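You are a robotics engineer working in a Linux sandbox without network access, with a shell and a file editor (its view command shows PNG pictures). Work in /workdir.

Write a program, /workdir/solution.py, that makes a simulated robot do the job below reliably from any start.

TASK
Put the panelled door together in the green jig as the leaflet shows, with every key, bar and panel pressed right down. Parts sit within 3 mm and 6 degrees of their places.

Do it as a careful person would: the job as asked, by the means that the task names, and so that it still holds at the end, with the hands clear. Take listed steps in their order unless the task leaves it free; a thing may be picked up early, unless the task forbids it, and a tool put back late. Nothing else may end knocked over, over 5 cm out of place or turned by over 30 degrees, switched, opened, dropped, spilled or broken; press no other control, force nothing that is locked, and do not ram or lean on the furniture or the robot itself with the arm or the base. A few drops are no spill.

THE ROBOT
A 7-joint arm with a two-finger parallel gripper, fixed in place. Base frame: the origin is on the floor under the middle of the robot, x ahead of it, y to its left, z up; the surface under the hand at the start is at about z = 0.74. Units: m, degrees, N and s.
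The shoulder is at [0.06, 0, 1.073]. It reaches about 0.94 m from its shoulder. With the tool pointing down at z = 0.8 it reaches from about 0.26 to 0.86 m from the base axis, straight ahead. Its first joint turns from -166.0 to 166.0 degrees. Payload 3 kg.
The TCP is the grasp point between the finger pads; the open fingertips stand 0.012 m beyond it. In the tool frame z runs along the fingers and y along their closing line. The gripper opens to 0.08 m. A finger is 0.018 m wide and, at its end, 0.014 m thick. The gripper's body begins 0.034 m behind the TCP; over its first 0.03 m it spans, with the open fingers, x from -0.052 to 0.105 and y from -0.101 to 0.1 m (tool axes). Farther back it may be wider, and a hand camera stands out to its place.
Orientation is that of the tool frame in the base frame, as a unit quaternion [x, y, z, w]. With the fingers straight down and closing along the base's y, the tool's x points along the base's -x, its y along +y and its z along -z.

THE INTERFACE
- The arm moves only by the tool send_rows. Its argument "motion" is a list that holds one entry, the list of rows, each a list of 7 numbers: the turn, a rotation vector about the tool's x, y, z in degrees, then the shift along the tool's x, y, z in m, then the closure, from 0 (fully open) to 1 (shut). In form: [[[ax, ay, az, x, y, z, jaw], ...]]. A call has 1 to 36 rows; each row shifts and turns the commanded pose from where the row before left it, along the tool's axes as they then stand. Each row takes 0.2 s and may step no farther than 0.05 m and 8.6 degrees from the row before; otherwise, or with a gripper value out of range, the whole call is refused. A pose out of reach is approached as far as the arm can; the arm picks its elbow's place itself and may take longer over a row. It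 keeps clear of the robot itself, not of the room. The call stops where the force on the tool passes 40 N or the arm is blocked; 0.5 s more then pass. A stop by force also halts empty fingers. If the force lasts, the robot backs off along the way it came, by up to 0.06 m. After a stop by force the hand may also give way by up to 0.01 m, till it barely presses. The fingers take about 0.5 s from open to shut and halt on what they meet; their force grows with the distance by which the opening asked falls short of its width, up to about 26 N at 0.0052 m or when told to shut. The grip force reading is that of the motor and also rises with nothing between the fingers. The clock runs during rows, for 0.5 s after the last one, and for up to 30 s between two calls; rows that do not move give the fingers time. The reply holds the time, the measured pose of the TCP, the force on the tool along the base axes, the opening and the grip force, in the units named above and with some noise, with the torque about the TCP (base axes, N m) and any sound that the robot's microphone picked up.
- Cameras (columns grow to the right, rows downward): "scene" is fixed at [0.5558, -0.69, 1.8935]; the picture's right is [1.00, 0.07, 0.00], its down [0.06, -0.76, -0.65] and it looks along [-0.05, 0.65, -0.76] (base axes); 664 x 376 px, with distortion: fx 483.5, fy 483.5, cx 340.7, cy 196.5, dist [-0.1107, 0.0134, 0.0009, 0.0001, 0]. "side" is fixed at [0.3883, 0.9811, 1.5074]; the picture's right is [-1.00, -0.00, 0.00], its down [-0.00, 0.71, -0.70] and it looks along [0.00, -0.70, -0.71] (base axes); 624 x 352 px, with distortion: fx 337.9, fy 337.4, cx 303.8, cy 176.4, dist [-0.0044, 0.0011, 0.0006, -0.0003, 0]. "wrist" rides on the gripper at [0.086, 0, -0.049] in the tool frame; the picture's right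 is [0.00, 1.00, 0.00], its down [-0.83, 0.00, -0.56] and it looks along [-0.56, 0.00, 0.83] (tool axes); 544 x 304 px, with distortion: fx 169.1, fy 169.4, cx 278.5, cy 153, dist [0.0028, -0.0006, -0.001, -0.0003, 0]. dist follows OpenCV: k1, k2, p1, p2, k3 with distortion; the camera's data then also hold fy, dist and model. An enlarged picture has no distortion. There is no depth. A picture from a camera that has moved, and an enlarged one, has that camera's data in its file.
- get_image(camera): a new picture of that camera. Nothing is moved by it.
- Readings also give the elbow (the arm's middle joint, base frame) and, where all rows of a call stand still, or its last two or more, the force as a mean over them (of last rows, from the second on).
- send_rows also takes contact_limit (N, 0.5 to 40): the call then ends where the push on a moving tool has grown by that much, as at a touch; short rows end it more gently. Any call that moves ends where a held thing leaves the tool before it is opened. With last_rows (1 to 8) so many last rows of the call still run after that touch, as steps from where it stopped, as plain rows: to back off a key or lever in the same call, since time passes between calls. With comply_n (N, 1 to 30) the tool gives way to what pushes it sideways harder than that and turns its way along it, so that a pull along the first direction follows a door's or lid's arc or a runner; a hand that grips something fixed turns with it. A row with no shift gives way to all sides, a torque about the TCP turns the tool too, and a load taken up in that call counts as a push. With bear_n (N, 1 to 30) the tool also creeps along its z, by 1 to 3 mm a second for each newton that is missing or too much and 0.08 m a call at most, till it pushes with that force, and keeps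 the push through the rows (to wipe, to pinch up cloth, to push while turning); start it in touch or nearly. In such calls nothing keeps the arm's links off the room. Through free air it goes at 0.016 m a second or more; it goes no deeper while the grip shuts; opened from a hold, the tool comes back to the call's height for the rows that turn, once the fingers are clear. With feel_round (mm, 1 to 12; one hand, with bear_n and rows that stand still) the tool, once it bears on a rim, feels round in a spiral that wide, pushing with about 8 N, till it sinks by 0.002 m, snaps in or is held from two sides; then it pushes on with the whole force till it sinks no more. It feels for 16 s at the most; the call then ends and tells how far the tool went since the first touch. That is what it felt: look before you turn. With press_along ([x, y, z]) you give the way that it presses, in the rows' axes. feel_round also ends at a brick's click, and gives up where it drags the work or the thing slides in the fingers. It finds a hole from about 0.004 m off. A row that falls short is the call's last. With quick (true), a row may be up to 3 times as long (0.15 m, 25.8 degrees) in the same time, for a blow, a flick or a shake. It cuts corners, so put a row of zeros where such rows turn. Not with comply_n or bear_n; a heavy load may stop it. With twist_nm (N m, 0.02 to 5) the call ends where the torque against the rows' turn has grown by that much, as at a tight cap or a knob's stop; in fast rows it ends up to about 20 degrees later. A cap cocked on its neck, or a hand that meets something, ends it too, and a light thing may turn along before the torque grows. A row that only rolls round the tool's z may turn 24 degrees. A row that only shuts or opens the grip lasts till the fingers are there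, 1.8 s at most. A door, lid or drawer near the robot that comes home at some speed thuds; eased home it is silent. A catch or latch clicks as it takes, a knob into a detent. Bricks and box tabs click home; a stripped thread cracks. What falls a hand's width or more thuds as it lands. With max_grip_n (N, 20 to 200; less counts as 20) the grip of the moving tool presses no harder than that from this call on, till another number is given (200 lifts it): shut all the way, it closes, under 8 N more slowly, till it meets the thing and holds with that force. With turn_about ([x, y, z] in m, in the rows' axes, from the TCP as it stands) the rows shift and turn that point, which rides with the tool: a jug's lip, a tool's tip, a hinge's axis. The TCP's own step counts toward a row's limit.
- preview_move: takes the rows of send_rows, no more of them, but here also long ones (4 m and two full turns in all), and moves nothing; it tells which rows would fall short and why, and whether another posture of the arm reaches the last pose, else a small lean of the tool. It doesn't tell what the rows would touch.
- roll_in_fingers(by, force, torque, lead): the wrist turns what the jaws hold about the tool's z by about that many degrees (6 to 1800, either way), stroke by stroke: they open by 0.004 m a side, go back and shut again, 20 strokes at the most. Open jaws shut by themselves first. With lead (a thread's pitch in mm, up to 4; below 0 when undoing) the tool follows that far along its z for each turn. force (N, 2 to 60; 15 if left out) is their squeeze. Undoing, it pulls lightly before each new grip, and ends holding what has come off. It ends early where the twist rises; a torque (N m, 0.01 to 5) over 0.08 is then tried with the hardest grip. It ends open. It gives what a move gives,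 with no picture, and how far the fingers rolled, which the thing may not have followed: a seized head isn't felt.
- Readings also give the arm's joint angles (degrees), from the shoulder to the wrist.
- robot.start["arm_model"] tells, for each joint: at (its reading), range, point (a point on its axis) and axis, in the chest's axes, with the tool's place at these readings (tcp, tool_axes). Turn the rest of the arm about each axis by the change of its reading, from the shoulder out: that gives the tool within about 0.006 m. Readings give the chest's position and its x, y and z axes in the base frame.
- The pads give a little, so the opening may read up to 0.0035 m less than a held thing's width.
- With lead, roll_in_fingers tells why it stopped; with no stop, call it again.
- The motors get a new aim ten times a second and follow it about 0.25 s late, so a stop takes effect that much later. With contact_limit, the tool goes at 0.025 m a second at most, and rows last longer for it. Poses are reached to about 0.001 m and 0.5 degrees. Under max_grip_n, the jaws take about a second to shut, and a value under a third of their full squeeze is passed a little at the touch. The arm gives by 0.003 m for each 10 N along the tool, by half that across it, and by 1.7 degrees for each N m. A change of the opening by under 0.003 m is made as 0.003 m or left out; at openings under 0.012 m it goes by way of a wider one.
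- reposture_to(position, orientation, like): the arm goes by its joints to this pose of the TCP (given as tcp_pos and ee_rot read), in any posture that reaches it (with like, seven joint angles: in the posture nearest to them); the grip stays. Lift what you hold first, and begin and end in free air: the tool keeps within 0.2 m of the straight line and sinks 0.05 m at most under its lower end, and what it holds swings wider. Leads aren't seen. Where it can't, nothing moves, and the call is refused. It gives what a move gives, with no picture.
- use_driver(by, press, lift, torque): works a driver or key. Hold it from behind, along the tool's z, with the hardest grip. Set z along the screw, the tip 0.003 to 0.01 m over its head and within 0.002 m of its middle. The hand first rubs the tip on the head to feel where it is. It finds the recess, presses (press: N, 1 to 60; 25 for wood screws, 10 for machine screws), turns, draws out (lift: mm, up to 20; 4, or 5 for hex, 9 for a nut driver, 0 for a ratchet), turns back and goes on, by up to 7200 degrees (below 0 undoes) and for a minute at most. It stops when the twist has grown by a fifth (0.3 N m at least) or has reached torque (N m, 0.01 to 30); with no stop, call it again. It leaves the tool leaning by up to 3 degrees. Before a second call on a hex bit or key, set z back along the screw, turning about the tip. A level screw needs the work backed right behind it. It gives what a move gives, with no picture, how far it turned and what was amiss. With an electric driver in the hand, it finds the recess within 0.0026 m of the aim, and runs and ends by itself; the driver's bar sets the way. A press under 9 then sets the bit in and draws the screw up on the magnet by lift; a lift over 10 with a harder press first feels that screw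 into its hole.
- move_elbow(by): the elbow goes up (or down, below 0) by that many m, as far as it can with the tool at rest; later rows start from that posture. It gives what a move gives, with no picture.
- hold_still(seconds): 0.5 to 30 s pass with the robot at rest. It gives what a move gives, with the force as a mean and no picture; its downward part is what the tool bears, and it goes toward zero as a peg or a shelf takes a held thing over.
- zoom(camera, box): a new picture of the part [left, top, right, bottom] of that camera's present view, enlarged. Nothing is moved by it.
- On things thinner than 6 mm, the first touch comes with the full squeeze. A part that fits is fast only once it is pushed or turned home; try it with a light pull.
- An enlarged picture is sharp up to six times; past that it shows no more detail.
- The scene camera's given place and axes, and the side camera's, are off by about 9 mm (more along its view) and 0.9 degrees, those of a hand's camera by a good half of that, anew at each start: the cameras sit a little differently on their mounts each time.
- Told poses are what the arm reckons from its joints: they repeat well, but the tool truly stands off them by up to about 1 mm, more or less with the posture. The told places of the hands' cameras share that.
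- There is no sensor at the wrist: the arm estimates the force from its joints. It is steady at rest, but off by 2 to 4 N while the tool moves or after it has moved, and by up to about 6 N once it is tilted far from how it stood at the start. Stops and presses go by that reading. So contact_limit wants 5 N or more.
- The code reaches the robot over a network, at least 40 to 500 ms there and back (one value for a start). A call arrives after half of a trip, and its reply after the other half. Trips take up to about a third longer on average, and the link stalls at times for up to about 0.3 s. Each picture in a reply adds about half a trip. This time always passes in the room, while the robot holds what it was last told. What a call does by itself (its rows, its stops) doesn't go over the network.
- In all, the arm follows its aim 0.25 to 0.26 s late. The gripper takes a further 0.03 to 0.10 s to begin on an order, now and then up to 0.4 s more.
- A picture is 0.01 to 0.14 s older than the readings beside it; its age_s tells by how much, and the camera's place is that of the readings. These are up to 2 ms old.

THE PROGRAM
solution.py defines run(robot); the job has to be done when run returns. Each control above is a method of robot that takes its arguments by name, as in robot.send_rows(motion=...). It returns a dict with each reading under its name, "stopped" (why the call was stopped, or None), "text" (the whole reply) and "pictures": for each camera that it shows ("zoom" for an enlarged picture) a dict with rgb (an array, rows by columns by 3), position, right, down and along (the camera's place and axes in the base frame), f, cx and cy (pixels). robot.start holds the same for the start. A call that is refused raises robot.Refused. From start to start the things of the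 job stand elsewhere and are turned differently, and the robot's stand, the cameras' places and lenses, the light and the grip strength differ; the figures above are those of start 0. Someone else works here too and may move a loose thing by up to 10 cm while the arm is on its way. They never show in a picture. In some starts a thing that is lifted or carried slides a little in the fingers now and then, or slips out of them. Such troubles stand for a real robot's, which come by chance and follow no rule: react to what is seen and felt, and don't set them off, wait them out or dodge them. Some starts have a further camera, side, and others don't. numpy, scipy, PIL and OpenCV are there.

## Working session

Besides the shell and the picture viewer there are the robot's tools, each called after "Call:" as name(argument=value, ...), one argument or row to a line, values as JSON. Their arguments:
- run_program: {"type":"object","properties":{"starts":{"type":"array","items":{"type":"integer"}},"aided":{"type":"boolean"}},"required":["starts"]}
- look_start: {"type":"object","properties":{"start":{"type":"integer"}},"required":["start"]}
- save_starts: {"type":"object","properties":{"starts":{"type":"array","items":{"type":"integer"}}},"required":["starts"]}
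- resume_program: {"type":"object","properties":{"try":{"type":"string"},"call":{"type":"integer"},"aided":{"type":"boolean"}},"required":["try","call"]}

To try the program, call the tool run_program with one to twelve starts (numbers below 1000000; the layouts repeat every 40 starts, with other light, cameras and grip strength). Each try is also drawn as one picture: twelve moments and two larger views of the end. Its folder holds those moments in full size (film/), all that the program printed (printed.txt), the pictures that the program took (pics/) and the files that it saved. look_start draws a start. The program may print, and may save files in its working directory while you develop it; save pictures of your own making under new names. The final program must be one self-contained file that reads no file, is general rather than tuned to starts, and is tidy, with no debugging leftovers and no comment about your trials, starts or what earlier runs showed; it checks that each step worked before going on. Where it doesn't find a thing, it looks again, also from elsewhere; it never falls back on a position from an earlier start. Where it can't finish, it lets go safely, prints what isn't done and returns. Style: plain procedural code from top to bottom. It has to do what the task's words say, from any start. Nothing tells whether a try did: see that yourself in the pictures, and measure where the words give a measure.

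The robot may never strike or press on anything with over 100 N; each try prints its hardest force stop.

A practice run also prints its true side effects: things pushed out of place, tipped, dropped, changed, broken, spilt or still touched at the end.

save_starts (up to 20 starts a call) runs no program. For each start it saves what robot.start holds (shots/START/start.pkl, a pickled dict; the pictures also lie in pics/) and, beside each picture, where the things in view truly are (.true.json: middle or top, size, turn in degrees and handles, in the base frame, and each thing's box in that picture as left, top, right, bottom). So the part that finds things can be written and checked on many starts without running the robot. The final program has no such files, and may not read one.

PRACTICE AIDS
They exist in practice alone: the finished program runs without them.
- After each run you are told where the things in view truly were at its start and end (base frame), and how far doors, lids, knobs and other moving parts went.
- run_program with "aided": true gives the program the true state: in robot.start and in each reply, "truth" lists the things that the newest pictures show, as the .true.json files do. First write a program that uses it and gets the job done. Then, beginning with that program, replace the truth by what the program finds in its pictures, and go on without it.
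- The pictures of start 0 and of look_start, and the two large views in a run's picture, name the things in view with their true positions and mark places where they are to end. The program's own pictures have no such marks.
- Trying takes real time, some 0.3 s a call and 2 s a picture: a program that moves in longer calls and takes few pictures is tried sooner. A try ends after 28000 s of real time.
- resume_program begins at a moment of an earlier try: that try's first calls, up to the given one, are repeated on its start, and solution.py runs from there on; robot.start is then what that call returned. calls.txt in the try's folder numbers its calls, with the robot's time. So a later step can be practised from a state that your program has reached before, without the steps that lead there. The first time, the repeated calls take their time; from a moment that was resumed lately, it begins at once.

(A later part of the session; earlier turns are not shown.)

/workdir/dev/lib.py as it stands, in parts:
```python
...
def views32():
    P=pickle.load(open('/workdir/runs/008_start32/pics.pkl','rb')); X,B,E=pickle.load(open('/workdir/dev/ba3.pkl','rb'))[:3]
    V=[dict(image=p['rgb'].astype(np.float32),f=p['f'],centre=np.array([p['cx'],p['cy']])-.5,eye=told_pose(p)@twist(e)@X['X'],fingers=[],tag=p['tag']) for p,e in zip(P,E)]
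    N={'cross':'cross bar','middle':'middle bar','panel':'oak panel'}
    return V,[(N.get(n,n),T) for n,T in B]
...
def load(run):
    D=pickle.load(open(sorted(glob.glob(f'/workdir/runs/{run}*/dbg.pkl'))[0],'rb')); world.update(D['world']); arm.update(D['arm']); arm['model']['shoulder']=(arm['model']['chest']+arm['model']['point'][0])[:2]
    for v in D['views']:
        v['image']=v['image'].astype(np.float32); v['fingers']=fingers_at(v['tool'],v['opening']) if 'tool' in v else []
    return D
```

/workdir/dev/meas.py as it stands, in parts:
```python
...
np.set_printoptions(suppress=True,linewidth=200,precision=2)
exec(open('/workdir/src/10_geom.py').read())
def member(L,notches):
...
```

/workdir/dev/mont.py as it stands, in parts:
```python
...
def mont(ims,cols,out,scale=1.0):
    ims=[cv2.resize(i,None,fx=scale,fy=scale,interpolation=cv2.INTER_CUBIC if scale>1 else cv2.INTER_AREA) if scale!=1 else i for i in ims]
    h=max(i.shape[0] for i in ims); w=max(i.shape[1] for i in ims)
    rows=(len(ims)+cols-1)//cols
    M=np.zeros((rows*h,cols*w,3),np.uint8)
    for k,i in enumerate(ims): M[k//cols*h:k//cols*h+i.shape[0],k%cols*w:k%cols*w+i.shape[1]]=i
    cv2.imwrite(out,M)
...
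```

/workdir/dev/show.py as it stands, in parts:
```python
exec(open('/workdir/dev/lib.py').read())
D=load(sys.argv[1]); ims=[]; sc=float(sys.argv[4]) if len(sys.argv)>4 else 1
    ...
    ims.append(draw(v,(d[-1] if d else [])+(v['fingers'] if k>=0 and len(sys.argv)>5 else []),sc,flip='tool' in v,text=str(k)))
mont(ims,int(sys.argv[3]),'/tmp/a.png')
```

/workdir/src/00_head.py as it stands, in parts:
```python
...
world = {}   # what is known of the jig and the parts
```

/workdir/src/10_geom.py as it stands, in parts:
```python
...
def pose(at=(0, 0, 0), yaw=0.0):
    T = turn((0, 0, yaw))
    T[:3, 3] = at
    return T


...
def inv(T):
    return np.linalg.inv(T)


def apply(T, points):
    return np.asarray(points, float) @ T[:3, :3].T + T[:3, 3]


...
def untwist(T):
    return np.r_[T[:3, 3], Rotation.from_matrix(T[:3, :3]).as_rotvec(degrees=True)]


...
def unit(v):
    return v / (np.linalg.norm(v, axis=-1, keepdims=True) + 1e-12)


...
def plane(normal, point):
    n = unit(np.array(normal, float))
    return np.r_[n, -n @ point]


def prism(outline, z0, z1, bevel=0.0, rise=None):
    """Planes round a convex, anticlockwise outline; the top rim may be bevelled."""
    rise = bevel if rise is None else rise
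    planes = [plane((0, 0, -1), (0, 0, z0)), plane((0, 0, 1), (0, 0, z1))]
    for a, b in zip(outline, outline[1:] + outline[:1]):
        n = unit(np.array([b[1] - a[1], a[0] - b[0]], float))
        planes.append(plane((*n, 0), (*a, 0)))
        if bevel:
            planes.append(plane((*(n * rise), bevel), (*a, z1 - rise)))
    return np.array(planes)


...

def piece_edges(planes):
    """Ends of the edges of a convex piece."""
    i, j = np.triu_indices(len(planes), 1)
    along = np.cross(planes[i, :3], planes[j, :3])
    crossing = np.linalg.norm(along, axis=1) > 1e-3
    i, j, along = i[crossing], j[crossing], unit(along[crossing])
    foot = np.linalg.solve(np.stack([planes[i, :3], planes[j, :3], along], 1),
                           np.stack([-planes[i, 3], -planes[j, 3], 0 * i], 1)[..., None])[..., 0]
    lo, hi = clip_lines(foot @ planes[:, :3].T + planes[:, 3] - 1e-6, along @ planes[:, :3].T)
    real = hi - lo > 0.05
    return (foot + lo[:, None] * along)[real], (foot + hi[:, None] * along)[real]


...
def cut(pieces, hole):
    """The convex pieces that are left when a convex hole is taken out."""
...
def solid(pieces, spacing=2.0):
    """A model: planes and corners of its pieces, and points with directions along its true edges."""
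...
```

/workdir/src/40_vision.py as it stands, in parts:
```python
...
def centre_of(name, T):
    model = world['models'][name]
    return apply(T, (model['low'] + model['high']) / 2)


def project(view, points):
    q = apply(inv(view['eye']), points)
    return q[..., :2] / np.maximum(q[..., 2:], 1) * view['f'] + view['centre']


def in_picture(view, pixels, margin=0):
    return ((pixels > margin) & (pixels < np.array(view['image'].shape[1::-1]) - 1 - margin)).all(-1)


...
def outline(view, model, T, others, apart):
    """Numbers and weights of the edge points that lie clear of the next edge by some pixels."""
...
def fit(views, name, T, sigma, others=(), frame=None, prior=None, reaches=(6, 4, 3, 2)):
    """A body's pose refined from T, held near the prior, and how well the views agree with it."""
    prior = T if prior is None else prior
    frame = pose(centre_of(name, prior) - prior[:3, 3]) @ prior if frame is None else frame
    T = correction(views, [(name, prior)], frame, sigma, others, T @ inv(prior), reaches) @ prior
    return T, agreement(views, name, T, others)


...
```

Call:
run_program(
  starts=[6,7,11,15,35,18],
)

```text
start 6: the program ran to its end; ended at 73 s after 41 calls; force stops 0; side effects: none; picture: runs/016_start6/film.png
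truly, at the start (base frame, m): long mitred stile middle [0.216, 0.577, 0.757], turned -137.0 degrees; short mitred rail middle [0.315, 0.458, 0.757], turned 45.0 degrees; short cross bar middle [0.66, 0.025, 0.754], turned 46.0 degrees; long mitred stile middle [0.238, 0.477, 0.757], turned 45.0 degrees; short mitred rail middle [0.363, 0.41, 0.757], turned 45.0 degrees; short cross bar middle [0.689, -0.003, 0.754], turned 46.0 degrees; long middle bar middle [0.642, 0.07, 0.757], turned 46.0 degrees; walnut panel middle [0.696, -0.15, 0.758], turned -44.0 degrees; walnut panel middle [0.801, -0.042, 0.758], turned -44.0 degrees; oak panel middle [0.748, -0.096, 0.758], turned -44.0 degrees; oak panel middle [0.812, 0.075, 0.758], turned -44.0 degrees; walnut panel middle [0.853, 0.011, 0.758], turned -44.0 degrees; walnut panel middle [0.637, -0.106, 0.758], turned -44.0 degrees; butterfly key middle [0.163, 0.281, 0.752], turned 63.0 degrees; butterfly key middle [0.231, 0.286, 0.76], turned -47.0 degrees; butterfly key middle [0.223, 0.357, 0.76], turned -39.0 degrees
truly, at the end (base frame, m): long mitred stile middle [0.216, 0.577, 0.757], turned -137.0 degrees; short mitred rail middle [0.315, 0.458, 0.757], turned 45.0 degrees; short cross bar middle [0.66, 0.025, 0.754], turned 46.0 degrees; long mitred stile middle [0.238, 0.477, 0.757], turned 45.0 degrees; short mitred rail middle [0.363, 0.41, 0.757], turned 45.0 degrees; short cross bar middle [0.689, -0.003, 0.754], turned 46.0 degrees; long middle bar middle [0.642, 0.07, 0.757], turned 46.0 degrees; walnut panel middle [0.696, -0.15, 0.758], turned -44.0 degrees; walnut panel middle [0.801, -0.042, 0.758], turned -44.0 degrees; oak panel middle [0.748, -0.096, 0.758], turned -44.0 degrees;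 oak panel middle [0.812, 0.075, 0.758], turned -44.0 degrees; walnut panel middle [0.853, 0.011, 0.758], turned -44.0 degrees; walnut panel middle [0.637, -0.106, 0.758], turned -44.0 degrees; butterfly key middle [0.163, 0.281, 0.752], turned 63.0 degrees; butterfly key middle [0.231, 0.286, 0.76], turned -47.0 degrees; butterfly key middle [0.223, 0.357, 0.76], turned -39.0 degrees
real 54 s; calls 41 views 21 placed 0

start 7: the program ran to its end; ended at 74 s after 41 calls; force stops 0; side effects: none; picture: runs/016_start7/film.png
truly, at the start (base frame, m): long mitred stile middle [0.503, 0.311, 0.757], turned -4.0 degrees; short mitred rail middle [0.493, 0.18, 0.757], turned -3.0 degrees; short cross bar middle [0.424, -0.421, 0.754], turned 0.0 degrees; long mitred stile middle [0.455, 0.25, 0.757], turned -3.0 degrees; short mitred rail middle [0.489, 0.112, 0.757], turned -3.0 degrees; short cross bar middle [0.424, -0.461, 0.754], turned 0.0 degrees; long middle bar middle [0.444, -0.377, 0.757], turned 0.0 degrees; walnut panel middle [0.324, -0.569, 0.758], turned -90.0 degrees; walnut panel middle [0.474, -0.569, 0.758], turned -90.0 degrees; oak panel middle [0.399, -0.569, 0.758], turned -90.0 degrees; oak panel middle [0.566, -0.495, 0.758], turned -90.0 degrees; walnut panel middle [0.549, -0.569, 0.758], turned -90.0 degrees; walnut panel middle [0.314, -0.497, 0.758], turned -90.0 degrees; butterfly key middle [0.319, 0.212, 0.76], turned 150.0 degrees; butterfly key middle [0.27, 0.146, 0.747], turned 81.0 degrees; butterfly key middle [0.356, 0.181, 0.76], turned -87.0 degrees
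truly, at the end (base frame, m): long mitred stile middle [0.503, 0.311, 0.757], turned -4.0 degrees; short mitred rail middle [0.493, 0.18, 0.757], turned -3.0 degrees; short cross bar middle [0.424, -0.421, 0.754], turned 0.0 degrees; long mitred stile middle [0.455, 0.25, 0.757], turned -3.0 degrees; short mitred rail middle [0.489, 0.112, 0.757], turned -3.0 degrees; short cross bar middle [0.424, -0.461, 0.754], turned 0.0 degrees; long middle bar middle [0.444, -0.377, 0.757], turned 0.0 degrees; walnut panel middle [0.324, -0.569, 0.758], turned -90.0 degrees; walnut panel middle [0.474, -0.569, 0.758], turned -90.0 degrees; oak panel middle [0.399, -0.569, 0.758], turned -90.0 degrees; oak panel middle [0.566, -0.495, 0.758], turned -90.0 degrees; walnut panel middle [0.549, -0.569, 0.758], turned -90.0 degrees; walnut panel middle [0.314, -0.497, 0.758], turned -90.0 degrees; butterfly key middle [0.319, 0.212, 0.76], turned 150.0 degrees; butterfly key middle [0.27, 0.146, 0.747], turned 81.0 degrees; butterfly key middle [0.356, 0.181, 0.76], turned -87.0 degrees
real 53 s; calls 41 views 21 placed 0

start 11: the program ran to its end; ended at 74 s after 41 calls; force stops 0; side effects: none; picture: runs/016_start11/film.png
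truly, at the start (base frame, m): long mitred stile middle [0.182, 0.553, 0.757], turned -142.0 degrees; short mitred rail middle [0.315, 0.458, 0.757], turned 45.0 degrees; short cross bar middle [0.656, -0.007, 0.754], turned 47.0 degrees; long mitred stile middle [0.237, 0.477, 0.757], turned 45.0 degrees; short mitred rail middle [0.363, 0.41, 0.757], turned 45.0 degrees; short cross bar middle [0.685, -0.034, 0.754], turned 47.0 degrees; long middle bar middle [0.638, 0.038, 0.757], turned 47.0 degrees; walnut panel middle [0.695, -0.181, 0.758], turned -43.0 degrees; walnut panel middle [0.798, -0.072, 0.758], turned -43.0 degrees; oak panel middle [0.746, -0.127, 0.758], turned -43.0 degrees; oak panel middle [0.807, 0.045, 0.758], turned -43.0 degrees; walnut panel middle [0.899, 0.015, 0.758], turned 25.0 degrees; walnut panel middle [0.636, -0.139, 0.758], turned -43.0 degrees; butterfly key middle [0.136, 0.332, 0.752], turned -46.0 degrees; butterfly key middle [0.196, 0.255, 0.747], turned 128.0 degrees; butterfly key middle [0.223, 0.357, 0.76], turned -39.0 degrees
truly, at the end (base frame, m): long mitred stile middle [0.182, 0.553, 0.757], turned -142.0 degrees; short mitred rail middle [0.315, 0.458, 0.757], turned 45.0 degrees; short cross bar middle [0.656, -0.007, 0.754], turned 47.0 degrees; long mitred stile middle [0.237, 0.477, 0.757], turned 45.0 degrees; short mitred rail middle [0.363, 0.41, 0.757], turned 45.0 degrees; short cross bar middle [0.685, -0.034, 0.754], turned 47.0 degrees; long middle bar middle [0.638, 0.038, 0.757], turned 47.0 degrees; walnut panel middle [0.695, -0.181, 0.758], turned -43.0 degrees; walnut panel middle [0.798, -0.072, 0.758], turned -43.0 degrees; oak panel middle [0.746, -0.127, 0.758], turned -43.0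 degrees; oak panel middle [0.807, 0.045, 0.758], turned -43.0 degrees; walnut panel middle [0.899, 0.015, 0.758], turned 25.0 degrees; walnut panel middle [0.636, -0.139, 0.758], turned -43.0 degrees; butterfly key middle [0.136, 0.332, 0.752], turned -46.0 degrees; butterfly key middle [0.196, 0.255, 0.747], turned 128.0 degrees; butterfly key middle [0.223, 0.357, 0.76], turned -39.0 degrees
real 57 s; calls 41 views 21 placed 0

start 15: the program ran to its end; ended at 71 s after 41 calls; force stops 0; side effects: none; picture: runs/016_start15/film.png
truly, at the start (base frame, m): long mitred stile middle [0.304, 0.666, 0.757], turned -128.0 degrees; short mitred rail middle [0.37, 0.517, 0.757], turned 40.0 degrees; short cross bar middle [0.728, 0.101, 0.754], turned 47.0 degrees; long mitred stile middle [0.295, 0.542, 0.757], turned 40.0 degrees; short mitred rail middle [0.414, 0.464, 0.757], turned 40.0 degrees; short cross bar middle [0.758, 0.073, 0.754], turned 47.0 degrees; long middle bar middle [0.71, 0.145, 0.757], turned 47.0 degrees; walnut panel middle [0.769, -0.073, 0.758], turned -43.0 degrees; walnut panel middle [0.871, 0.037, 0.758], turned -43.0 degrees; oak panel middle [0.82, -0.018, 0.758], turned -43.0 degrees; oak panel middle [0.879, 0.154, 0.758], turned -43.0 degrees; walnut panel middle [0.922, 0.092, 0.758], turned -43.0 degrees; walnut panel middle [0.709, -0.032, 0.758], turned -43.0 degrees; butterfly key middle [0.212, 0.403, 0.76], turned -61.0 degrees; butterfly key middle [0.27, 0.353, 0.76], turned -52.0 degrees; butterfly key middle [0.269, 0.425, 0.76], turned -44.0 degrees
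truly, at the end (base frame, m): long mitred stile middle [0.304, 0.666, 0.757], turned -128.0 degrees; short mitred rail middle [0.37, 0.517, 0.757], turned 40.0 degrees; short cross bar middle [0.728, 0.101, 0.754], turned 47.0 degrees; long mitred stile middle [0.295, 0.542, 0.757], turned 40.0 degrees; short mitred rail middle [0.414, 0.464, 0.757], turned 40.0 degrees; short cross bar middle [0.758, 0.073, 0.754], turned 47.0 degrees; long middle bar middle [0.71, 0.145, 0.757], turned 47.0 degrees; walnut panel middle [0.769, -0.073, 0.758], turned -43.0 degrees; walnut panel middle [0.871, 0.037, 0.758], turned -43.0 degrees; oak panel middle [0.82, -0.018, 0.758], turned -43.0 degrees; oak panel middle [0.879, 0.154, 0.758], turned -43.0 degrees; walnut panel middle [0.922, 0.092, 0.758], turned -43.0 degrees; walnut panel middle [0.709, -0.032, 0.758], turned -43.0 degrees; butterfly key middle [0.212, 0.403, 0.76], turned -61.0 degrees; butterfly key middle [0.27, 0.353, 0.76], turned -52.0 degrees; butterfly key middle [0.269, 0.425, 0.76], turned -44.0 degrees
real 54 s; calls 41 views 21 placed 0

start 35: the program ran to its end; ended at 86 s after 41 calls; force stops 0; side effects: none; picture: runs/016_start35/film.png
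truly, at the start (base frame, m): long mitred stile middle [0.214, 0.599, 0.757], turned -126.0 degrees; short mitred rail middle [0.37, 0.554, 0.757], turned 45.0 degrees; short cross bar middle [0.702, 0.138, 0.754], turned 45.0 degrees; long mitred stile middle [0.292, 0.572, 0.757], turned 45.0 degrees; short mitred rail middle [0.418, 0.506, 0.757], turned 45.0 degrees; short cross bar middle [0.731, 0.109, 0.754], turned 45.0 degrees; long middle bar middle [0.685, 0.183, 0.757], turned 45.0 degrees; walnut panel middle [0.737, -0.038, 0.758], turned -45.0 degrees; walnut panel middle [0.843, 0.069, 0.758], turned -45.0 degrees; oak panel middle [0.79, 0.016, 0.758], turned -45.0 degrees; oak panel middle [0.855, 0.187, 0.758], turned -45.0 degrees; walnut panel middle [0.895, 0.123, 0.758], turned -45.0 degrees; walnut panel middle [0.679, 0.006, 0.758], turned -45.0 degrees; butterfly key middle [0.205, 0.408, 0.756], turned 32.0 degrees; butterfly key middle [0.286, 0.381, 0.76], turned -47.0 degrees; butterfly key middle [0.278, 0.452, 0.76], turned -39.0 degrees
truly, at the end (base frame, m): long mitred stile middle [0.214, 0.599, 0.757], turned -126.0 degrees; short mitred rail middle [0.37, 0.554, 0.757], turned 45.0 degrees; short cross bar middle [0.702, 0.138, 0.754], turned 45.0 degrees; long mitred stile middle [0.292, 0.572, 0.757], turned 45.0 degrees; short mitred rail middle [0.418, 0.506, 0.757], turned 45.0 degrees; short cross bar middle [0.731, 0.109, 0.754], turned 45.0 degrees; long middle bar middle [0.685, 0.183, 0.757], turned 45.0 degrees; walnut panel middle [0.737, -0.038, 0.758], turned -45.0 degrees; walnut panel middle [0.843, 0.069, 0.758], turned -45.0 degrees; oak panel middle [0.79, 0.016, 0.758], turned -45.0 degrees; oak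 panel middle [0.855, 0.187, 0.758], turned -45.0 degrees; walnut panel middle [0.895, 0.123, 0.758], turned -45.0 degrees; walnut panel middle [0.679, 0.006, 0.758], turned -45.0 degrees; butterfly key middle [0.205, 0.408, 0.756], turned 32.0 degrees; butterfly key middle [0.286, 0.381, 0.76], turned -47.0 degrees; butterfly key middle [0.278, 0.452, 0.76], turned -39.0 degrees
real 60 s; calls 41 views 21 placed 0

start 18: the program ran to its end; ended at 78 s after 41 calls; force stops 0; side effects: none; picture: runs/016_start18/film.png
truly, at the start (base frame, m): long mitred stile middle [0.148, 0.529, 0.757], turned 45.0 degrees; short mitred rail middle [0.273, 0.462, 0.757], turned 45.0 degrees; short cross bar middle [0.615, 0.042, 0.754], turned 48.0 degrees; long mitred stile middle [0.195, 0.48, 0.757], turned 45.0 degrees; short mitred rail middle [0.321, 0.413, 0.757], turned 45.0 degrees; short cross bar middle [0.645, 0.016, 0.754], turned 48.0 degrees; long middle bar middle [0.595, 0.086, 0.757], turned 48.0 degrees; walnut panel middle [0.659, -0.131, 0.758], turned -42.0 degrees; walnut panel middle [0.759, -0.019, 0.758], turned -42.0 degrees; oak panel middle [0.709, -0.075, 0.758], turned -42.0 degrees; oak panel middle [0.764, 0.099, 0.758], turned -42.0 degrees; walnut panel middle [0.865, 0.074, 0.757], turned 14.0 degrees; walnut panel middle [0.599, -0.091, 0.758], turned -42.0 degrees; butterfly key middle [0.148, 0.329, 0.76], turned -55.0 degrees; butterfly key middle [0.187, 0.289, 0.76], turned -47.0 degrees; butterfly key middle [0.18, 0.361, 0.76], turned -39.0 degrees
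truly, at the end (base frame, m): long mitred stile middle [0.148, 0.529, 0.757], turned 45.0 degrees; short mitred rail middle [0.273, 0.462, 0.757], turned 45.0 degrees; short cross bar middle [0.615, 0.042, 0.754], turned 48.0 degrees; long mitred stile middle [0.195, 0.48, 0.757], turned 45.0 degrees; short mitred rail middle [0.321, 0.413, 0.757], turned 45.0 degrees; short cross bar middle [0.645, 0.016, 0.754], turned 48.0 degrees; long middle bar middle [0.595, 0.086, 0.757], turned 48.0 degrees; walnut panel middle [0.659, -0.131, 0.758], turned -42.0 degrees; walnut panel middle [0.759, -0.019, 0.758], turned -42.0 degrees; oak panel middle [0.709, -0.075, 0.758], turned -42.0 degrees; oak panel middle [0.764, 0.099, 0.758], turned -42.0 degrees; walnut panel middle [0.865, 0.074, 0.757], turned 14.0 degrees; walnut panel middle [0.599, -0.091, 0.758], turned -42.0 degrees; butterfly key middle [0.148, 0.329, 0.76], turned -55.0 degrees; butterfly key middle [0.187, 0.289, 0.76], turned -47.0 degrees; butterfly key middle [0.18, 0.361, 0.76], turned -39.0 degrees
real 58 s; calls 41 views 21 placed 0
```

```bash
cd /workdir && cat > /tmp/a.py <<'E'
exec(open('/workdir/dev/lib.py').read())
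ims=[]
for s in (6,7,11,35):
    D=load('016_start%d/'%s if 0 else '016_start%d'%s)
    for name,T,vs in world['shots']:
        if name=='key':
            for n in vs:
                v=D['views'][n]; c=project(v,centre_of(name,T)).astype(int); im=v['image'].astype(np.uint8)[...,::-1]
                x0=np.clip(c[0]-85,0,im.shape[1]-170); y0=np.clip(c[1]-85,0,im.shape[0]-170)
                im=np.ascontiguousarray(im[y0:y0+170,x0:x0+170][::-1,::-1]); cv2.putText(im,'%d:%d'%(s,n),(3,12),0,0.4,(0,255,255),1); ims.append(im)
mont(ims,8,'/tmp/a.png')
E
sed -i "s|glob.glob(f'/workdir/runs/{run}\*/dbg.pkl')\[0\]|sorted(glob.glob(f'/workdir/runs/{run}*/dbg.pkl'))[0]|" dev/lib.py; OMP_NUM_THREADS=1 python /tmp/a.py
```

```text
(no output)
```

View /tmp/a.png

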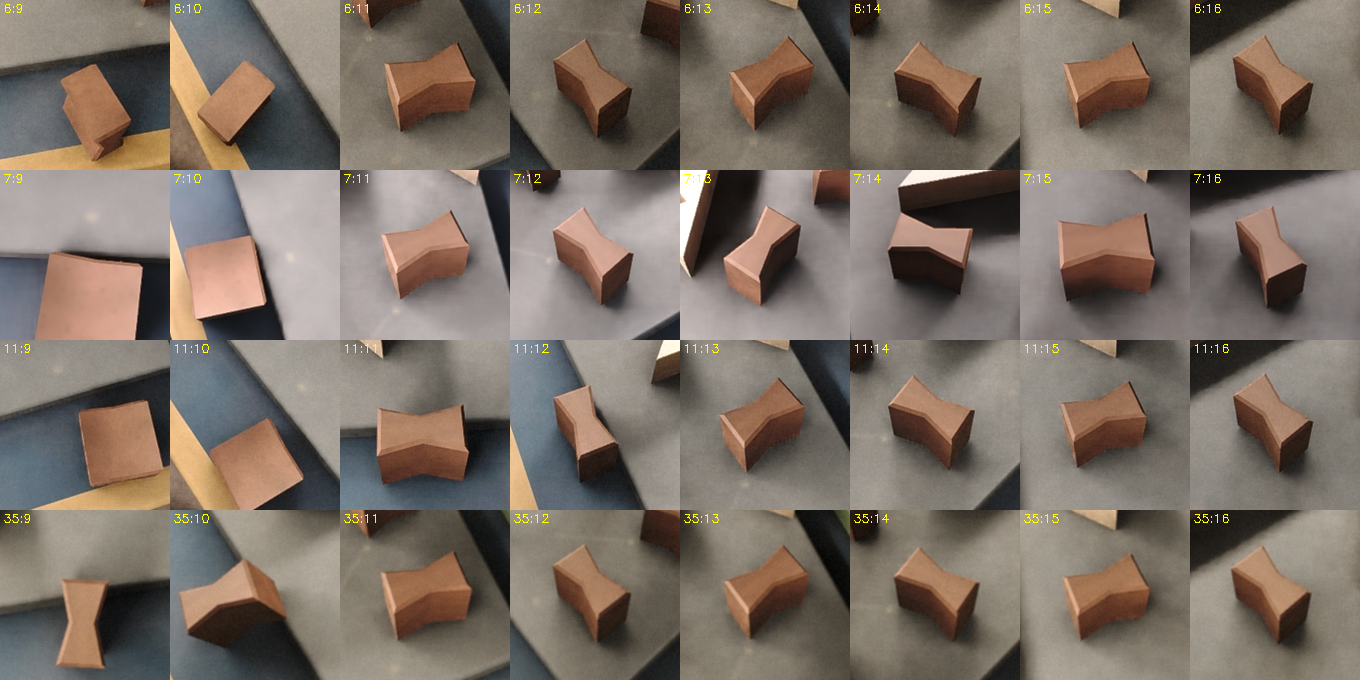

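```bash
cd /workdir && cat > /tmp/a.py <<'E'
exec(open('/workdir/dev/lib.py').read())
ims=[]
for s,n in ((6,9),(6,10),(7,10),(11,9),(11,10),(35,10)):
    D=load('016_start%d'%s); v=D['views'][n]; im=v['image']
    r,g,b=np.log(cv2.blur(im,(5,5))+8).transpose(2,0,1); m=np.uint8((r-g>0.22)&(g-b<0.45)); k,lab,st,cen=cv2.connectedComponentsWithStats(m)
    T=[T for name,T,vs in world['shots'] if n in vs][0]; c0=project(v,centre_of('key',T))
    j=1+np.argmin([np.linalg.norm(cen[i]-c0)+1e3*(st[i,4]<1500) for i in range(1,k)]); c=cen[j].astype(int)
    x0=np.clip(c[0]-60,0,im.shape[1]-120); y0=np.clip(c[1]-60,0,im.shape[0]-120)
    ims.append(cv2.resize(np.ascontiguousarray(im.astype(np.uint8)[...,::-1][y0:y0+120,x0:x0+120][::-1,::-1]),None,fx=4,fy=4,interpolation=cv2.INTER_CUBIC))
mont(ims,3,'/tmp/a.png')
E
OMP_NUM_THREADS=1 python /tmp/a.py
```

```text
(no output)
```

View /tmp/a.png

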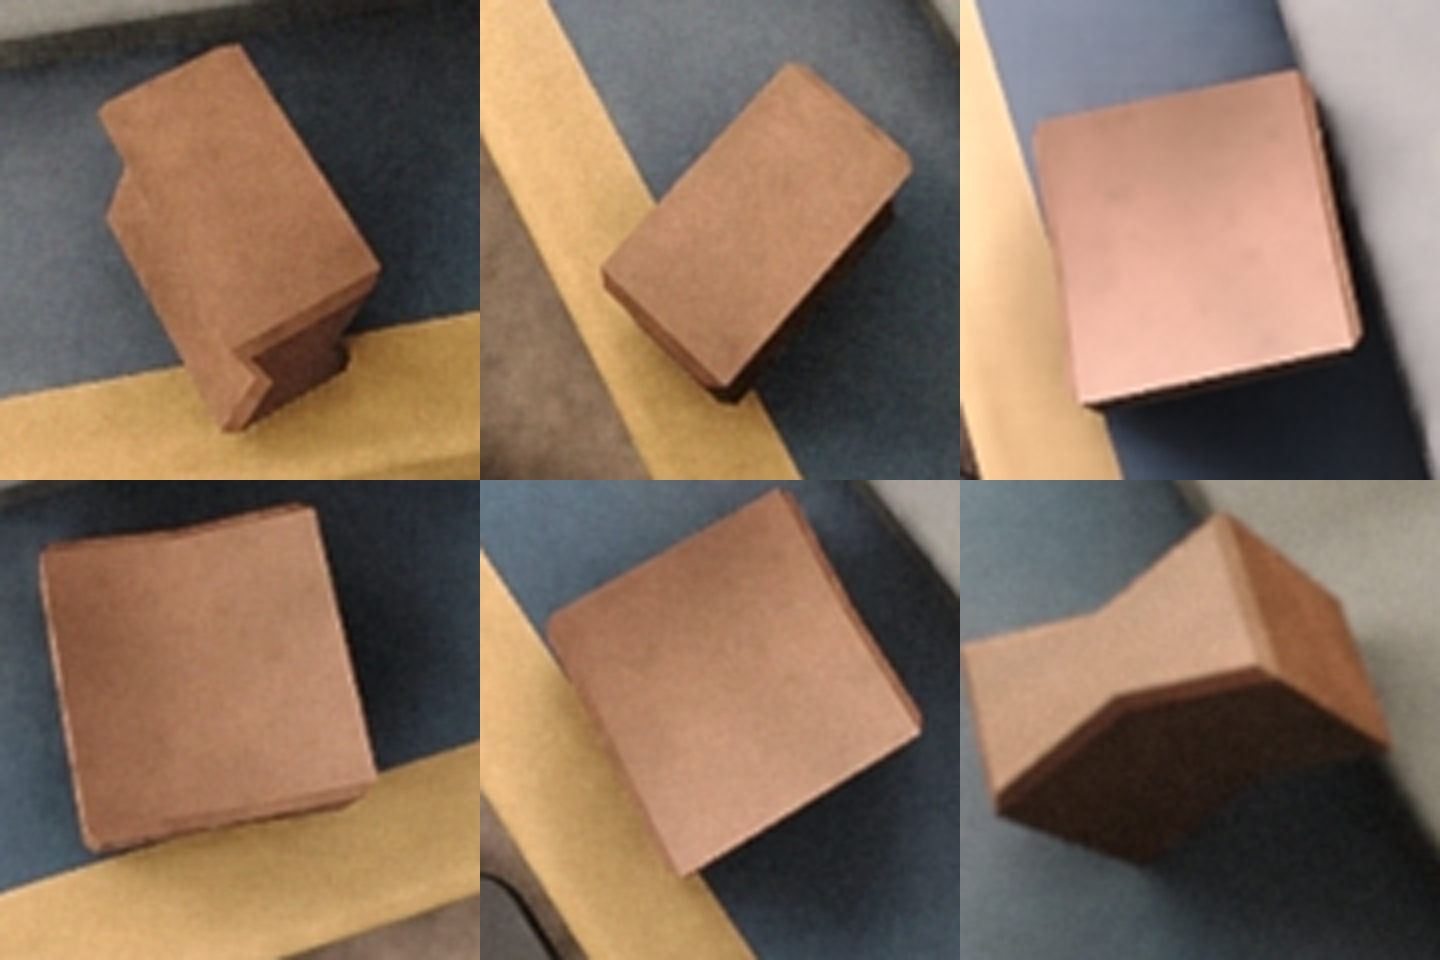

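```bash
cd /workdir && python - <<'E'
p='src/10_geom.py'; s=open(p).read()
a=s.index('def prism('); b=s.index('def piece_edges')
s=s[:a]+'''def prism(outline, z0, z1, bevel=0.0, rise=None, foot=0.0):
    """Planes round a convex, anticlockwise outline; the top rim may be bevelled and the foot chamfered."""
    rise = bevel if rise is None else rise
    planes = [plane((0, 0, -1), (0, 0, z0)), plane((0, 0, 1), (0, 0, z1))]
    for a, b in zip(outline, outline[1:] + outline[:1]):
        n = unit(np.array([b[1] - a[1], a[0] - b[0]], float))
        planes.append(plane((*n, 0), (*a, 0)))
        if bevel:
            planes.append(plane((*(n * rise), bevel), (*a, z1 - rise)))
        if foot:
            planes.append(plane((*n, -1), (*a, z0 + foot)))
    return np.array(planes)


def block(x0, x1, y0, y1, z0, z1, bevel=0.0, rise=None, foot=0.0):
    (x0, x1), (y0, y1) = sorted((x0, x1)), sorted((y0, y1))
    return prism([(x0, y0), (x1, y0), (x1, y1), (x0, y1)], z0, z1, bevel, rise, foot)


'''+s[b:]
open(p,'w').write(s)
E
cat > /tmp/shape.py <<'E'
exec(open('/workdir/dev/lib.py').read())
def keym(L=12,W=7,w=4,H=25,top=1.0,foot=1.0):
    return solid([prism([(0,-w*s),(L*s,-W*s),(L*s,W*s),(0,w*s)],0,H,top,None,foot)[:-2] for s in (1,-1)],1.0)
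sets=[]
D=load('015')
def last(n): return [p for k,p in D['draws'] if k==n][-1][0][1]
for vs in ((40,41,42),(47,48,49),(54,55,56),(61,62,63)): sets.append(([D['views'][n] for n in vs],last(vs[-1])))
held=[([D['views'][n]],last(n)) for n in (43,50,57,64)]
def score(m,sets,sig):
    world['models']['key']=m; A=[];Z=[]
    for V,T in sets:
        T2,a=fit(V,'key',T,sig,reaches=(6,4,3,2)); A.append(a); Z.append(untwist(inv(T)@T2)[:3])
    return np.mean(A),np.array(Z)
base=dict(L=12,W=7,w=4,H=25,top=1.0,foot=1.0)
for k,vals in dict(foot=(0.01,0.6,0.8,1,1.2,1.5),top=(0.6,0.8,1,1.2),L=(11.8,12,12.2),W=(6.8,7,7.2),w=(3.8,4,4.2),H=(24.6,25,25.4)).items():
    for x in vals:
        m=keym(**dict(base,**{k:x})); a,z=score(m,sets,(3,3,3,3,3,3)); b,zz=score(m,held,(5,5,5,1,1,1))
        print(k,x,'%.3f %.3f'%(a,b),z[:,2],zz[:,2])
E
OMP_NUM_THREADS=1 python /tmp/shape.py
```

```text
foot 0.01 0.717 0.515 [-0.02 -0.   -0.01  0.  ] [ 0.22  0.08 -0.25  0.02]
foot 0.6 0.745 0.510 [ 0.03 -0.01  0.04  0.02] [-0.58  0.86 -0.65 -0.39]
foot 0.8 0.750 0.605 [-0.   -0.05  0.02 -0.  ] [-0.3   1.16 -0.37 -0.1 ]
foot 1 0.746 0.636 [-0.03 -0.09 -0.02 -0.03] [ 0.07  1.32 -0.21  0.05]
foot 1.2 0.730 0.615 [-0.   -0.12 -0.03 -0.05] [ 0.26  1.47 -0.09  0.07]
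foot 1.5 0.709 0.588 [ 0.01 -0.11 -0.01 -0.03] [ 0.33  1.32 -0.23  0.04]
top 0.6 0.617 0.522 [-0.35 -0.39 -0.28 -0.32] [-0.45  1.5  -0.48 -0.28]
top 0.8 0.692 0.569 [-0.22 -0.28 -0.13 -0.19] [-0.22  1.1  -0.46 -0.11]
top 1 0.746 0.636 [-0.03 -0.09 -0.02 -0.03] [ 0.07  1.32 -0.21  0.05]
top 1.2 0.645 0.597 [0.18 0.06 0.03 0.2 ] [0.3  1.56 0.03 0.26]
L 11.8 0.601 0.489 [-0.05 -0.12 -0.03 -0.05] [-0.13  1.33 -0.19  0.14]
L 12 0.746 0.636 [-0.03 -0.09 -0.02 -0.03] [ 0.07  1.32 -0.21  0.05]
L 12.2 0.702 0.513 [-0.07 -0.17 -0.07 -0.05] [-0.26  1.33 -0.17  0.07]
W 6.8 0.692 0.633 [-0.06 -0.05 -0.14 -0.01] [0.29 1.55 0.02 0.26]
W 7 0.746 0.636 [-0.03 -0.09 -0.02 -0.03] [ 0.07  1.32 -0.21  0.05]
W 7.2 0.737 0.625 [ 0.01 -0.1   0.06 -0.1 ] [-0.02  1.1  -0.44 -0.16]
w 3.8 0.695 0.622 [-0.09 -0.21 -0.19 -0.06] [ 0.31  1.5  -0.03  0.24]
w 4 0.746 0.636 [-0.03 -0.09 -0.02 -0.03] [ 0.07  1.32 -0.21  0.05]
w 4.2 0.731 0.614 [-0.01 -0.1   0.08 -0.09] [ 0.06  1.15 -0.4  -0.1 ]
H 24.6 0.714 0.549 [0.41 0.28 0.39 0.36] [0.72 2.22 0.73 0.91]
H 25 0.746 0.636 [-0.03 -0.09 -0.02 -0.03] [ 0.07  1.32 -0.21  0.05]
H 25.4 0.746 0.527 [-0.37 -0.41 -0.36 -0.38] [-1.    0.44 -1.07 -0.8 ]
```

```bash
cd /workdir && cat > /tmp/shape.py <<'E'
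exec(open('/workdir/dev/lib.py').read())
D=load('015')
def member(length, notches, foot=1.0, top=0.0, nw=6.5, nd=8.5):
    h = length / 2
    pieces = [prism([(-h, -20), (h, -20), (h - 40, 20), (40 - h, 20)], 0, 5, foot=foot),
              prism([(-h, -20), (h, -20), (h - 36, 16), (36 - h, 16)], 5, 18, top)]
    for x in notches: pieces = cut(pieces, block(x - nw, x + nw, nd, 30, 5, 30))
    for s in (1, -1):
        mouth = pose((s * (h - 19), -1, 0), -90 - 45 * s)
        outline = apply(mouth, [(-2, -4, 0), (12.5, -7.6, 0), (12.5, 7.6, 0), (-2, 4, 0)])
        pieces = cut(pieces, prism([tuple(p[:2]) for p in outline], 5, 30))
    return solid(pieces)
def cross(L=75,W=5.7,H=13,foot=1.0,nw=6.5,nz=6.6): return solid(cut([block(-L,L,-W,W,0,H,foot=foot)], block(-nw,nw,-9,9,-5,nz)))
def middle(L=112,W=5.8,l=100.4,w=10,foot=1.0,foot2=0.0,nw=6.5,nz=11.3):
    m=[block(-L,L,-W,W,5,18,foot=foot2), block(-l,l,-w,w,0,5,foot=foot)]
    for x in (-37,37): m=cut(m,block(x-nw,x+nw,-9,9,nz,30))
    return solid(m)
def panel(W=30.6,foot=1.0,rim=4.7,z=8.7,B=17.1,H=20,b=1.6): return solid([block(-W,W,-W,W,0,z,W-B,z-rim,foot), block(-B,B,-B,B,z,H,b)])
sets={}
for n,p in D['draws']:
    if len(p)==1 and n<83: sets.setdefault(p[0][0],[]).append((n,p[0][1]))
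def groups(name):
    G=[]
    for n,T in sets[name]:
        if G and np.linalg.norm(G[-1][1][:3,3]-T[:3,3])<1.5 and n not in G[-1][0] and T[2,3]<750: G[-1][0].append(n)
        else: G.append([[n],T])
    return [([D['views'][n] for n in ns],T) for ns,T in G if T[2,3]<750 or T[2,3]>785]
V,B=views32()
def scan(name,make,params,S):
    for k,vals in params.items():
        out=[]
        for x in vals:
            world['models'][name]=make(**{k:x})
            out.append('%g:%.3f'%(x,np.mean([fit(Vs,name,T,(3,3,3,3,3,3),reaches=(4,3,2))[1] for Vs,T in S])))
        print(name,k,' '.join(out),flush=True)
scan('rail',lambda **k: member(208,(0,),**k),dict(foot=(0,0.6,1,1.4,2),top=(0,0.5,1),nw=(6.2,6.5,6.8),nd=(8,8.5,9)),groups('rail'))
scan('cross bar',cross,dict(foot=(0,0.6,1,1.4,2),L=(74.6,75,75.4),W=(5.5,5.7,5.85,6),H=(12.7,13,13.3),nw=(6.2,6.5,6.8),nz=(6.3,6.6,7)),groups('cross bar'))
scan('middle bar',middle,dict(foot=(0,0.6,1,1.4),foot2=(0,1),L=(111.6,112,112.4),W=(5.6,5.8,6),l=(100,100.4,100.8),w=(9.5,9.75,10,10.25),nw=(6.2,6.5,6.8),nz=(11,11.3,11.6)),groups('middle bar'))
P=[(n,T) for n,T in B if n=='oak panel']
S=[]
for n,T in P[:3]:
    vs=[v for v in V if in_picture(v,project(v,T[:3,3]),20) and v['f']/np.linalg.norm(v['eye'][:3,3]-T[:3,3])>1.5]
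    if vs: S.append((vs[:4],T))
print(len(S),[len(s[0]) for s in S])
scan('oak panel',panel,dict(foot=(0,0.6,1,1.4),W=(30.3,30.5,30.7),rim=(4.4,4.7,5),z=(8.3,8.7,9),B=(16.9,17.1,17.3),H=(19.6,20,20.4),b=(1.3,1.6,2)),S)
E
OMP_NUM_THREADS=1 python /tmp/shape.py
```

```text
rail foot 0:0.823 0.6:0.819 1:0.818 1.4:0.818 2:0.809
rail top 0:0.818 0.5:0.771 1:0.665
rail nw 6.2:0.821 6.5:0.818 6.8:0.813
rail nd 8:0.817 8.5:0.818 9:0.822
cross bar foot 0:0.838 0.6:0.827 1:0.769 1.4:0.757 2:0.760
cross bar L 74.6:0.738 75:0.769 75.4:0.791
cross bar W 5.5:0.735 5.7:0.769 5.85:0.806 6:0.711
cross bar H 12.7:0.754 13:0.769 13.3:0.819
cross bar nw 6.2:0.772 6.5:0.769 6.8:0.768
cross bar nz 6.3:0.772 6.6:0.769 7:0.770
middle bar foot 0:0.829 0.6:0.829 1:0.826 1.4:0.823
middle bar foot2 0:0.826 1:0.817
middle bar L 111.6:0.809 112:0.826 112.4:0.826
middle bar W 5.6:0.778 5.8:0.826 6:0.826
middle bar l 100:0.827 100.4:0.826 100.8:0.821
middle bar w 9.5:0.806 9.75:0.832 10:0.826 10.25:0.781
middle bar nw 6.2:0.775 6.5:0.826 6.8:0.817
middle bar nz 11:0.822 11.3:0.826 11.6:0.817
3 [4, 4, 4]
oak panel foot 0:0.778 0.6:0.823 1:0.827 1.4:0.816
oak panel W 30.3:0.737 30.5:0.811 30.7:0.818
oak panel rim 4.4:0.782 4.7:0.827 5:0.846
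oak panel z 8.3:0.867 8.7:0.827 9:0.807
oak panel B 16.9:0.773 17.1:0.827 17.3:0.791
oak panel H 19.6:0.803 20:0.827 20.4:0.796
oak panel b 1.3:0.773 1.6:0.827 2:0.722
```

```bash
cd /workdir && python - <<'E'
s=open('/tmp/shape.py').read()
s=s[:s.index("scan('rail'")]+'''
P=[(n,T) for n,T in B if n=='oak panel']; S=[]
for n,T in P[:4]:
    vs=[v for v in V if in_picture(v,project(v,T[:3,3]),20) and v['f']/np.linalg.norm(v['eye'][:3,3]-T[:3,3])>1.5]
    if vs: S.append((vs[:5],T))
def descend(name,make,x,S):
    def sc(x):
        world['models'][name]=make(**x); return np.mean([fit(Vs,name,T,(3,3,3,3,3,3),reaches=(3,2))[1] for Vs,T in S])
    best=sc(x)
    for step in (0.3,0.2,0.1,0.1):
        for k in x:
            for d in (step,-step):
                while True:
                    y=dict(x,**{k:round(x[k]+d,2)}); a=sc(y) if y[k]>=0 else 0
                    if a>best+0.001: x,best=y,a
                    else: break
        print(name,x,round(best,3),flush=True)
descend('cross bar',cross,dict(W=5.9,H=13.2,L=75.2,foot=1.0,nw=6.5,nz=6.6),groups('cross bar'))
descend('middle bar',middle,dict(L=112.2,W=5.9,l=100.4,w=9.9,foot=1.0,nw=6.5,nz=11.3),groups('middle bar'))
descend('oak panel',panel,dict(z=8.3,rim=5.0,W=30.6,foot=1.0,B=17.1,H=20,b=1.6),S)
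'''
open('/tmp/shape2.py','w').write(s)
E
OMP_NUM_THREADS=1 timeout 550 python /tmp/shape2.py; python - <<'E'
import json
print({t['name']:t['size'] for t in json.load(open('/workdir/shots/0/pics/000_scene.true.json'))['things']})
E
```

```text
cross bar {'W': 5.6, 'H': 13.5, 'L': 75.5, 'foot': 0.7, 'nw': 6.5, 'nz': 6.6} 0.859
cross bar {'W': 5.6, 'H': 13.5, 'L': 75.5, 'foot': 0.7, 'nw': 6.5, 'nz': 6.6} 0.859
cross bar {'W': 5.6, 'H': 13.5, 'L': 75.5, 'foot': 0.7, 'nw': 6.5, 'nz': 6.6} 0.859
cross bar {'W': 5.6, 'H': 13.5, 'L': 75.5, 'foot': 0.7, 'nw': 6.5, 'nz': 6.6} 0.859
middle bar {'L': 111.9, 'W': 5.9, 'l': 100.4, 'w': 9.9, 'foot': 0.7, 'nw': 6.5, 'nz': 11.3} 0.835
middle bar {'L': 111.9, 'W': 5.9, 'l': 100.4, 'w': 9.9, 'foot': 0.7, 'nw': 6.5, 'nz': 11.1} 0.839
middle bar {'L': 111.9, 'W': 5.9, 'l': 100.4, 'w': 9.9, 'foot': 0.7, 'nw': 6.6, 'nz': 11.1} 0.846
middle bar {'L': 111.9, 'W': 5.9, 'l': 100.4, 'w': 9.9, 'foot': 0.7, 'nw': 6.6, 'nz': 11.1} 0.846
oak panel {'z': 8.0, 'rim': 5.0, 'W': 30.6, 'foot': 1.0, 'B': 17.1, 'H': 20, 'b': 1.6} 0.9
oak panel {'z': 8.0, 'rim': 5.0, 'W': 30.6, 'foot': 1.0, 'B': 17.1, 'H': 20, 'b': 1.6} 0.9
oak panel {'z': 8.0, 'rim': 5.0, 'W': 30.6, 'foot': 1.0, 'B': 17.1, 'H': 20, 'b': 1.5} 0.901
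oak panel {'z': 8.1, 'rim': 5.0, 'W': 30.6, 'foot': 1.0, 'B': 17.0, 'H': 20, 'b': 1.5} 0.904
{'long mitred stile': [0.282, 0.04, 0.018], 'short mitred rail': [0.208, 0.04, 0.018], 'short cross bar': [0.15, 0.012, 0.013], 'long middle bar': [0.224, 0.02, 0.018], 'walnut panel': [0.061, 0.061, 0.02], 'oak panel': [0.061, 0.061, 0.02], 'butterfly key': [0.024, 0.014, 0.025]}
```

```bash
cd /workdir && cat > /tmp/a.py <<'E'
exec(open('/workdir/dev/lib.py').read())
D=load('015'); ims=[]
def last(n): return [p for k,p in D['draws'] if k==n][-1][0]
for n,pt in ((79,(72,0,5)),(80,(72,0,5)),(76,(0,0,5)),(77,(0,0,5)),(72,(105,0,5)),(73,(105,0,5))):
    v=D['views'][n]; name,T=last(n); im=v['image'].astype(np.uint8)[...,::-1]
    c=min((project(v,apply(T,np.array(pt)*s)) for s in ((1,1,1),(-1,1,1))),key=lambda p:p[1]).astype(int)
    x0=np.clip(c[0]-50,0,im.shape[1]-100); y0=np.clip(c[1]-40,0,im.shape[0]-80)
    ims.append(cv2.resize(np.ascontiguousarray(im[y0:y0+80,x0:x0+100][::-1,::-1]),None,fx=4.5,fy=4.5,interpolation=cv2.INTER_CUBIC))
mont(ims,3,'/tmp/a.png')
E
OMP_NUM_THREADS=1 python /tmp/a.py
```

```text
(no output)
```

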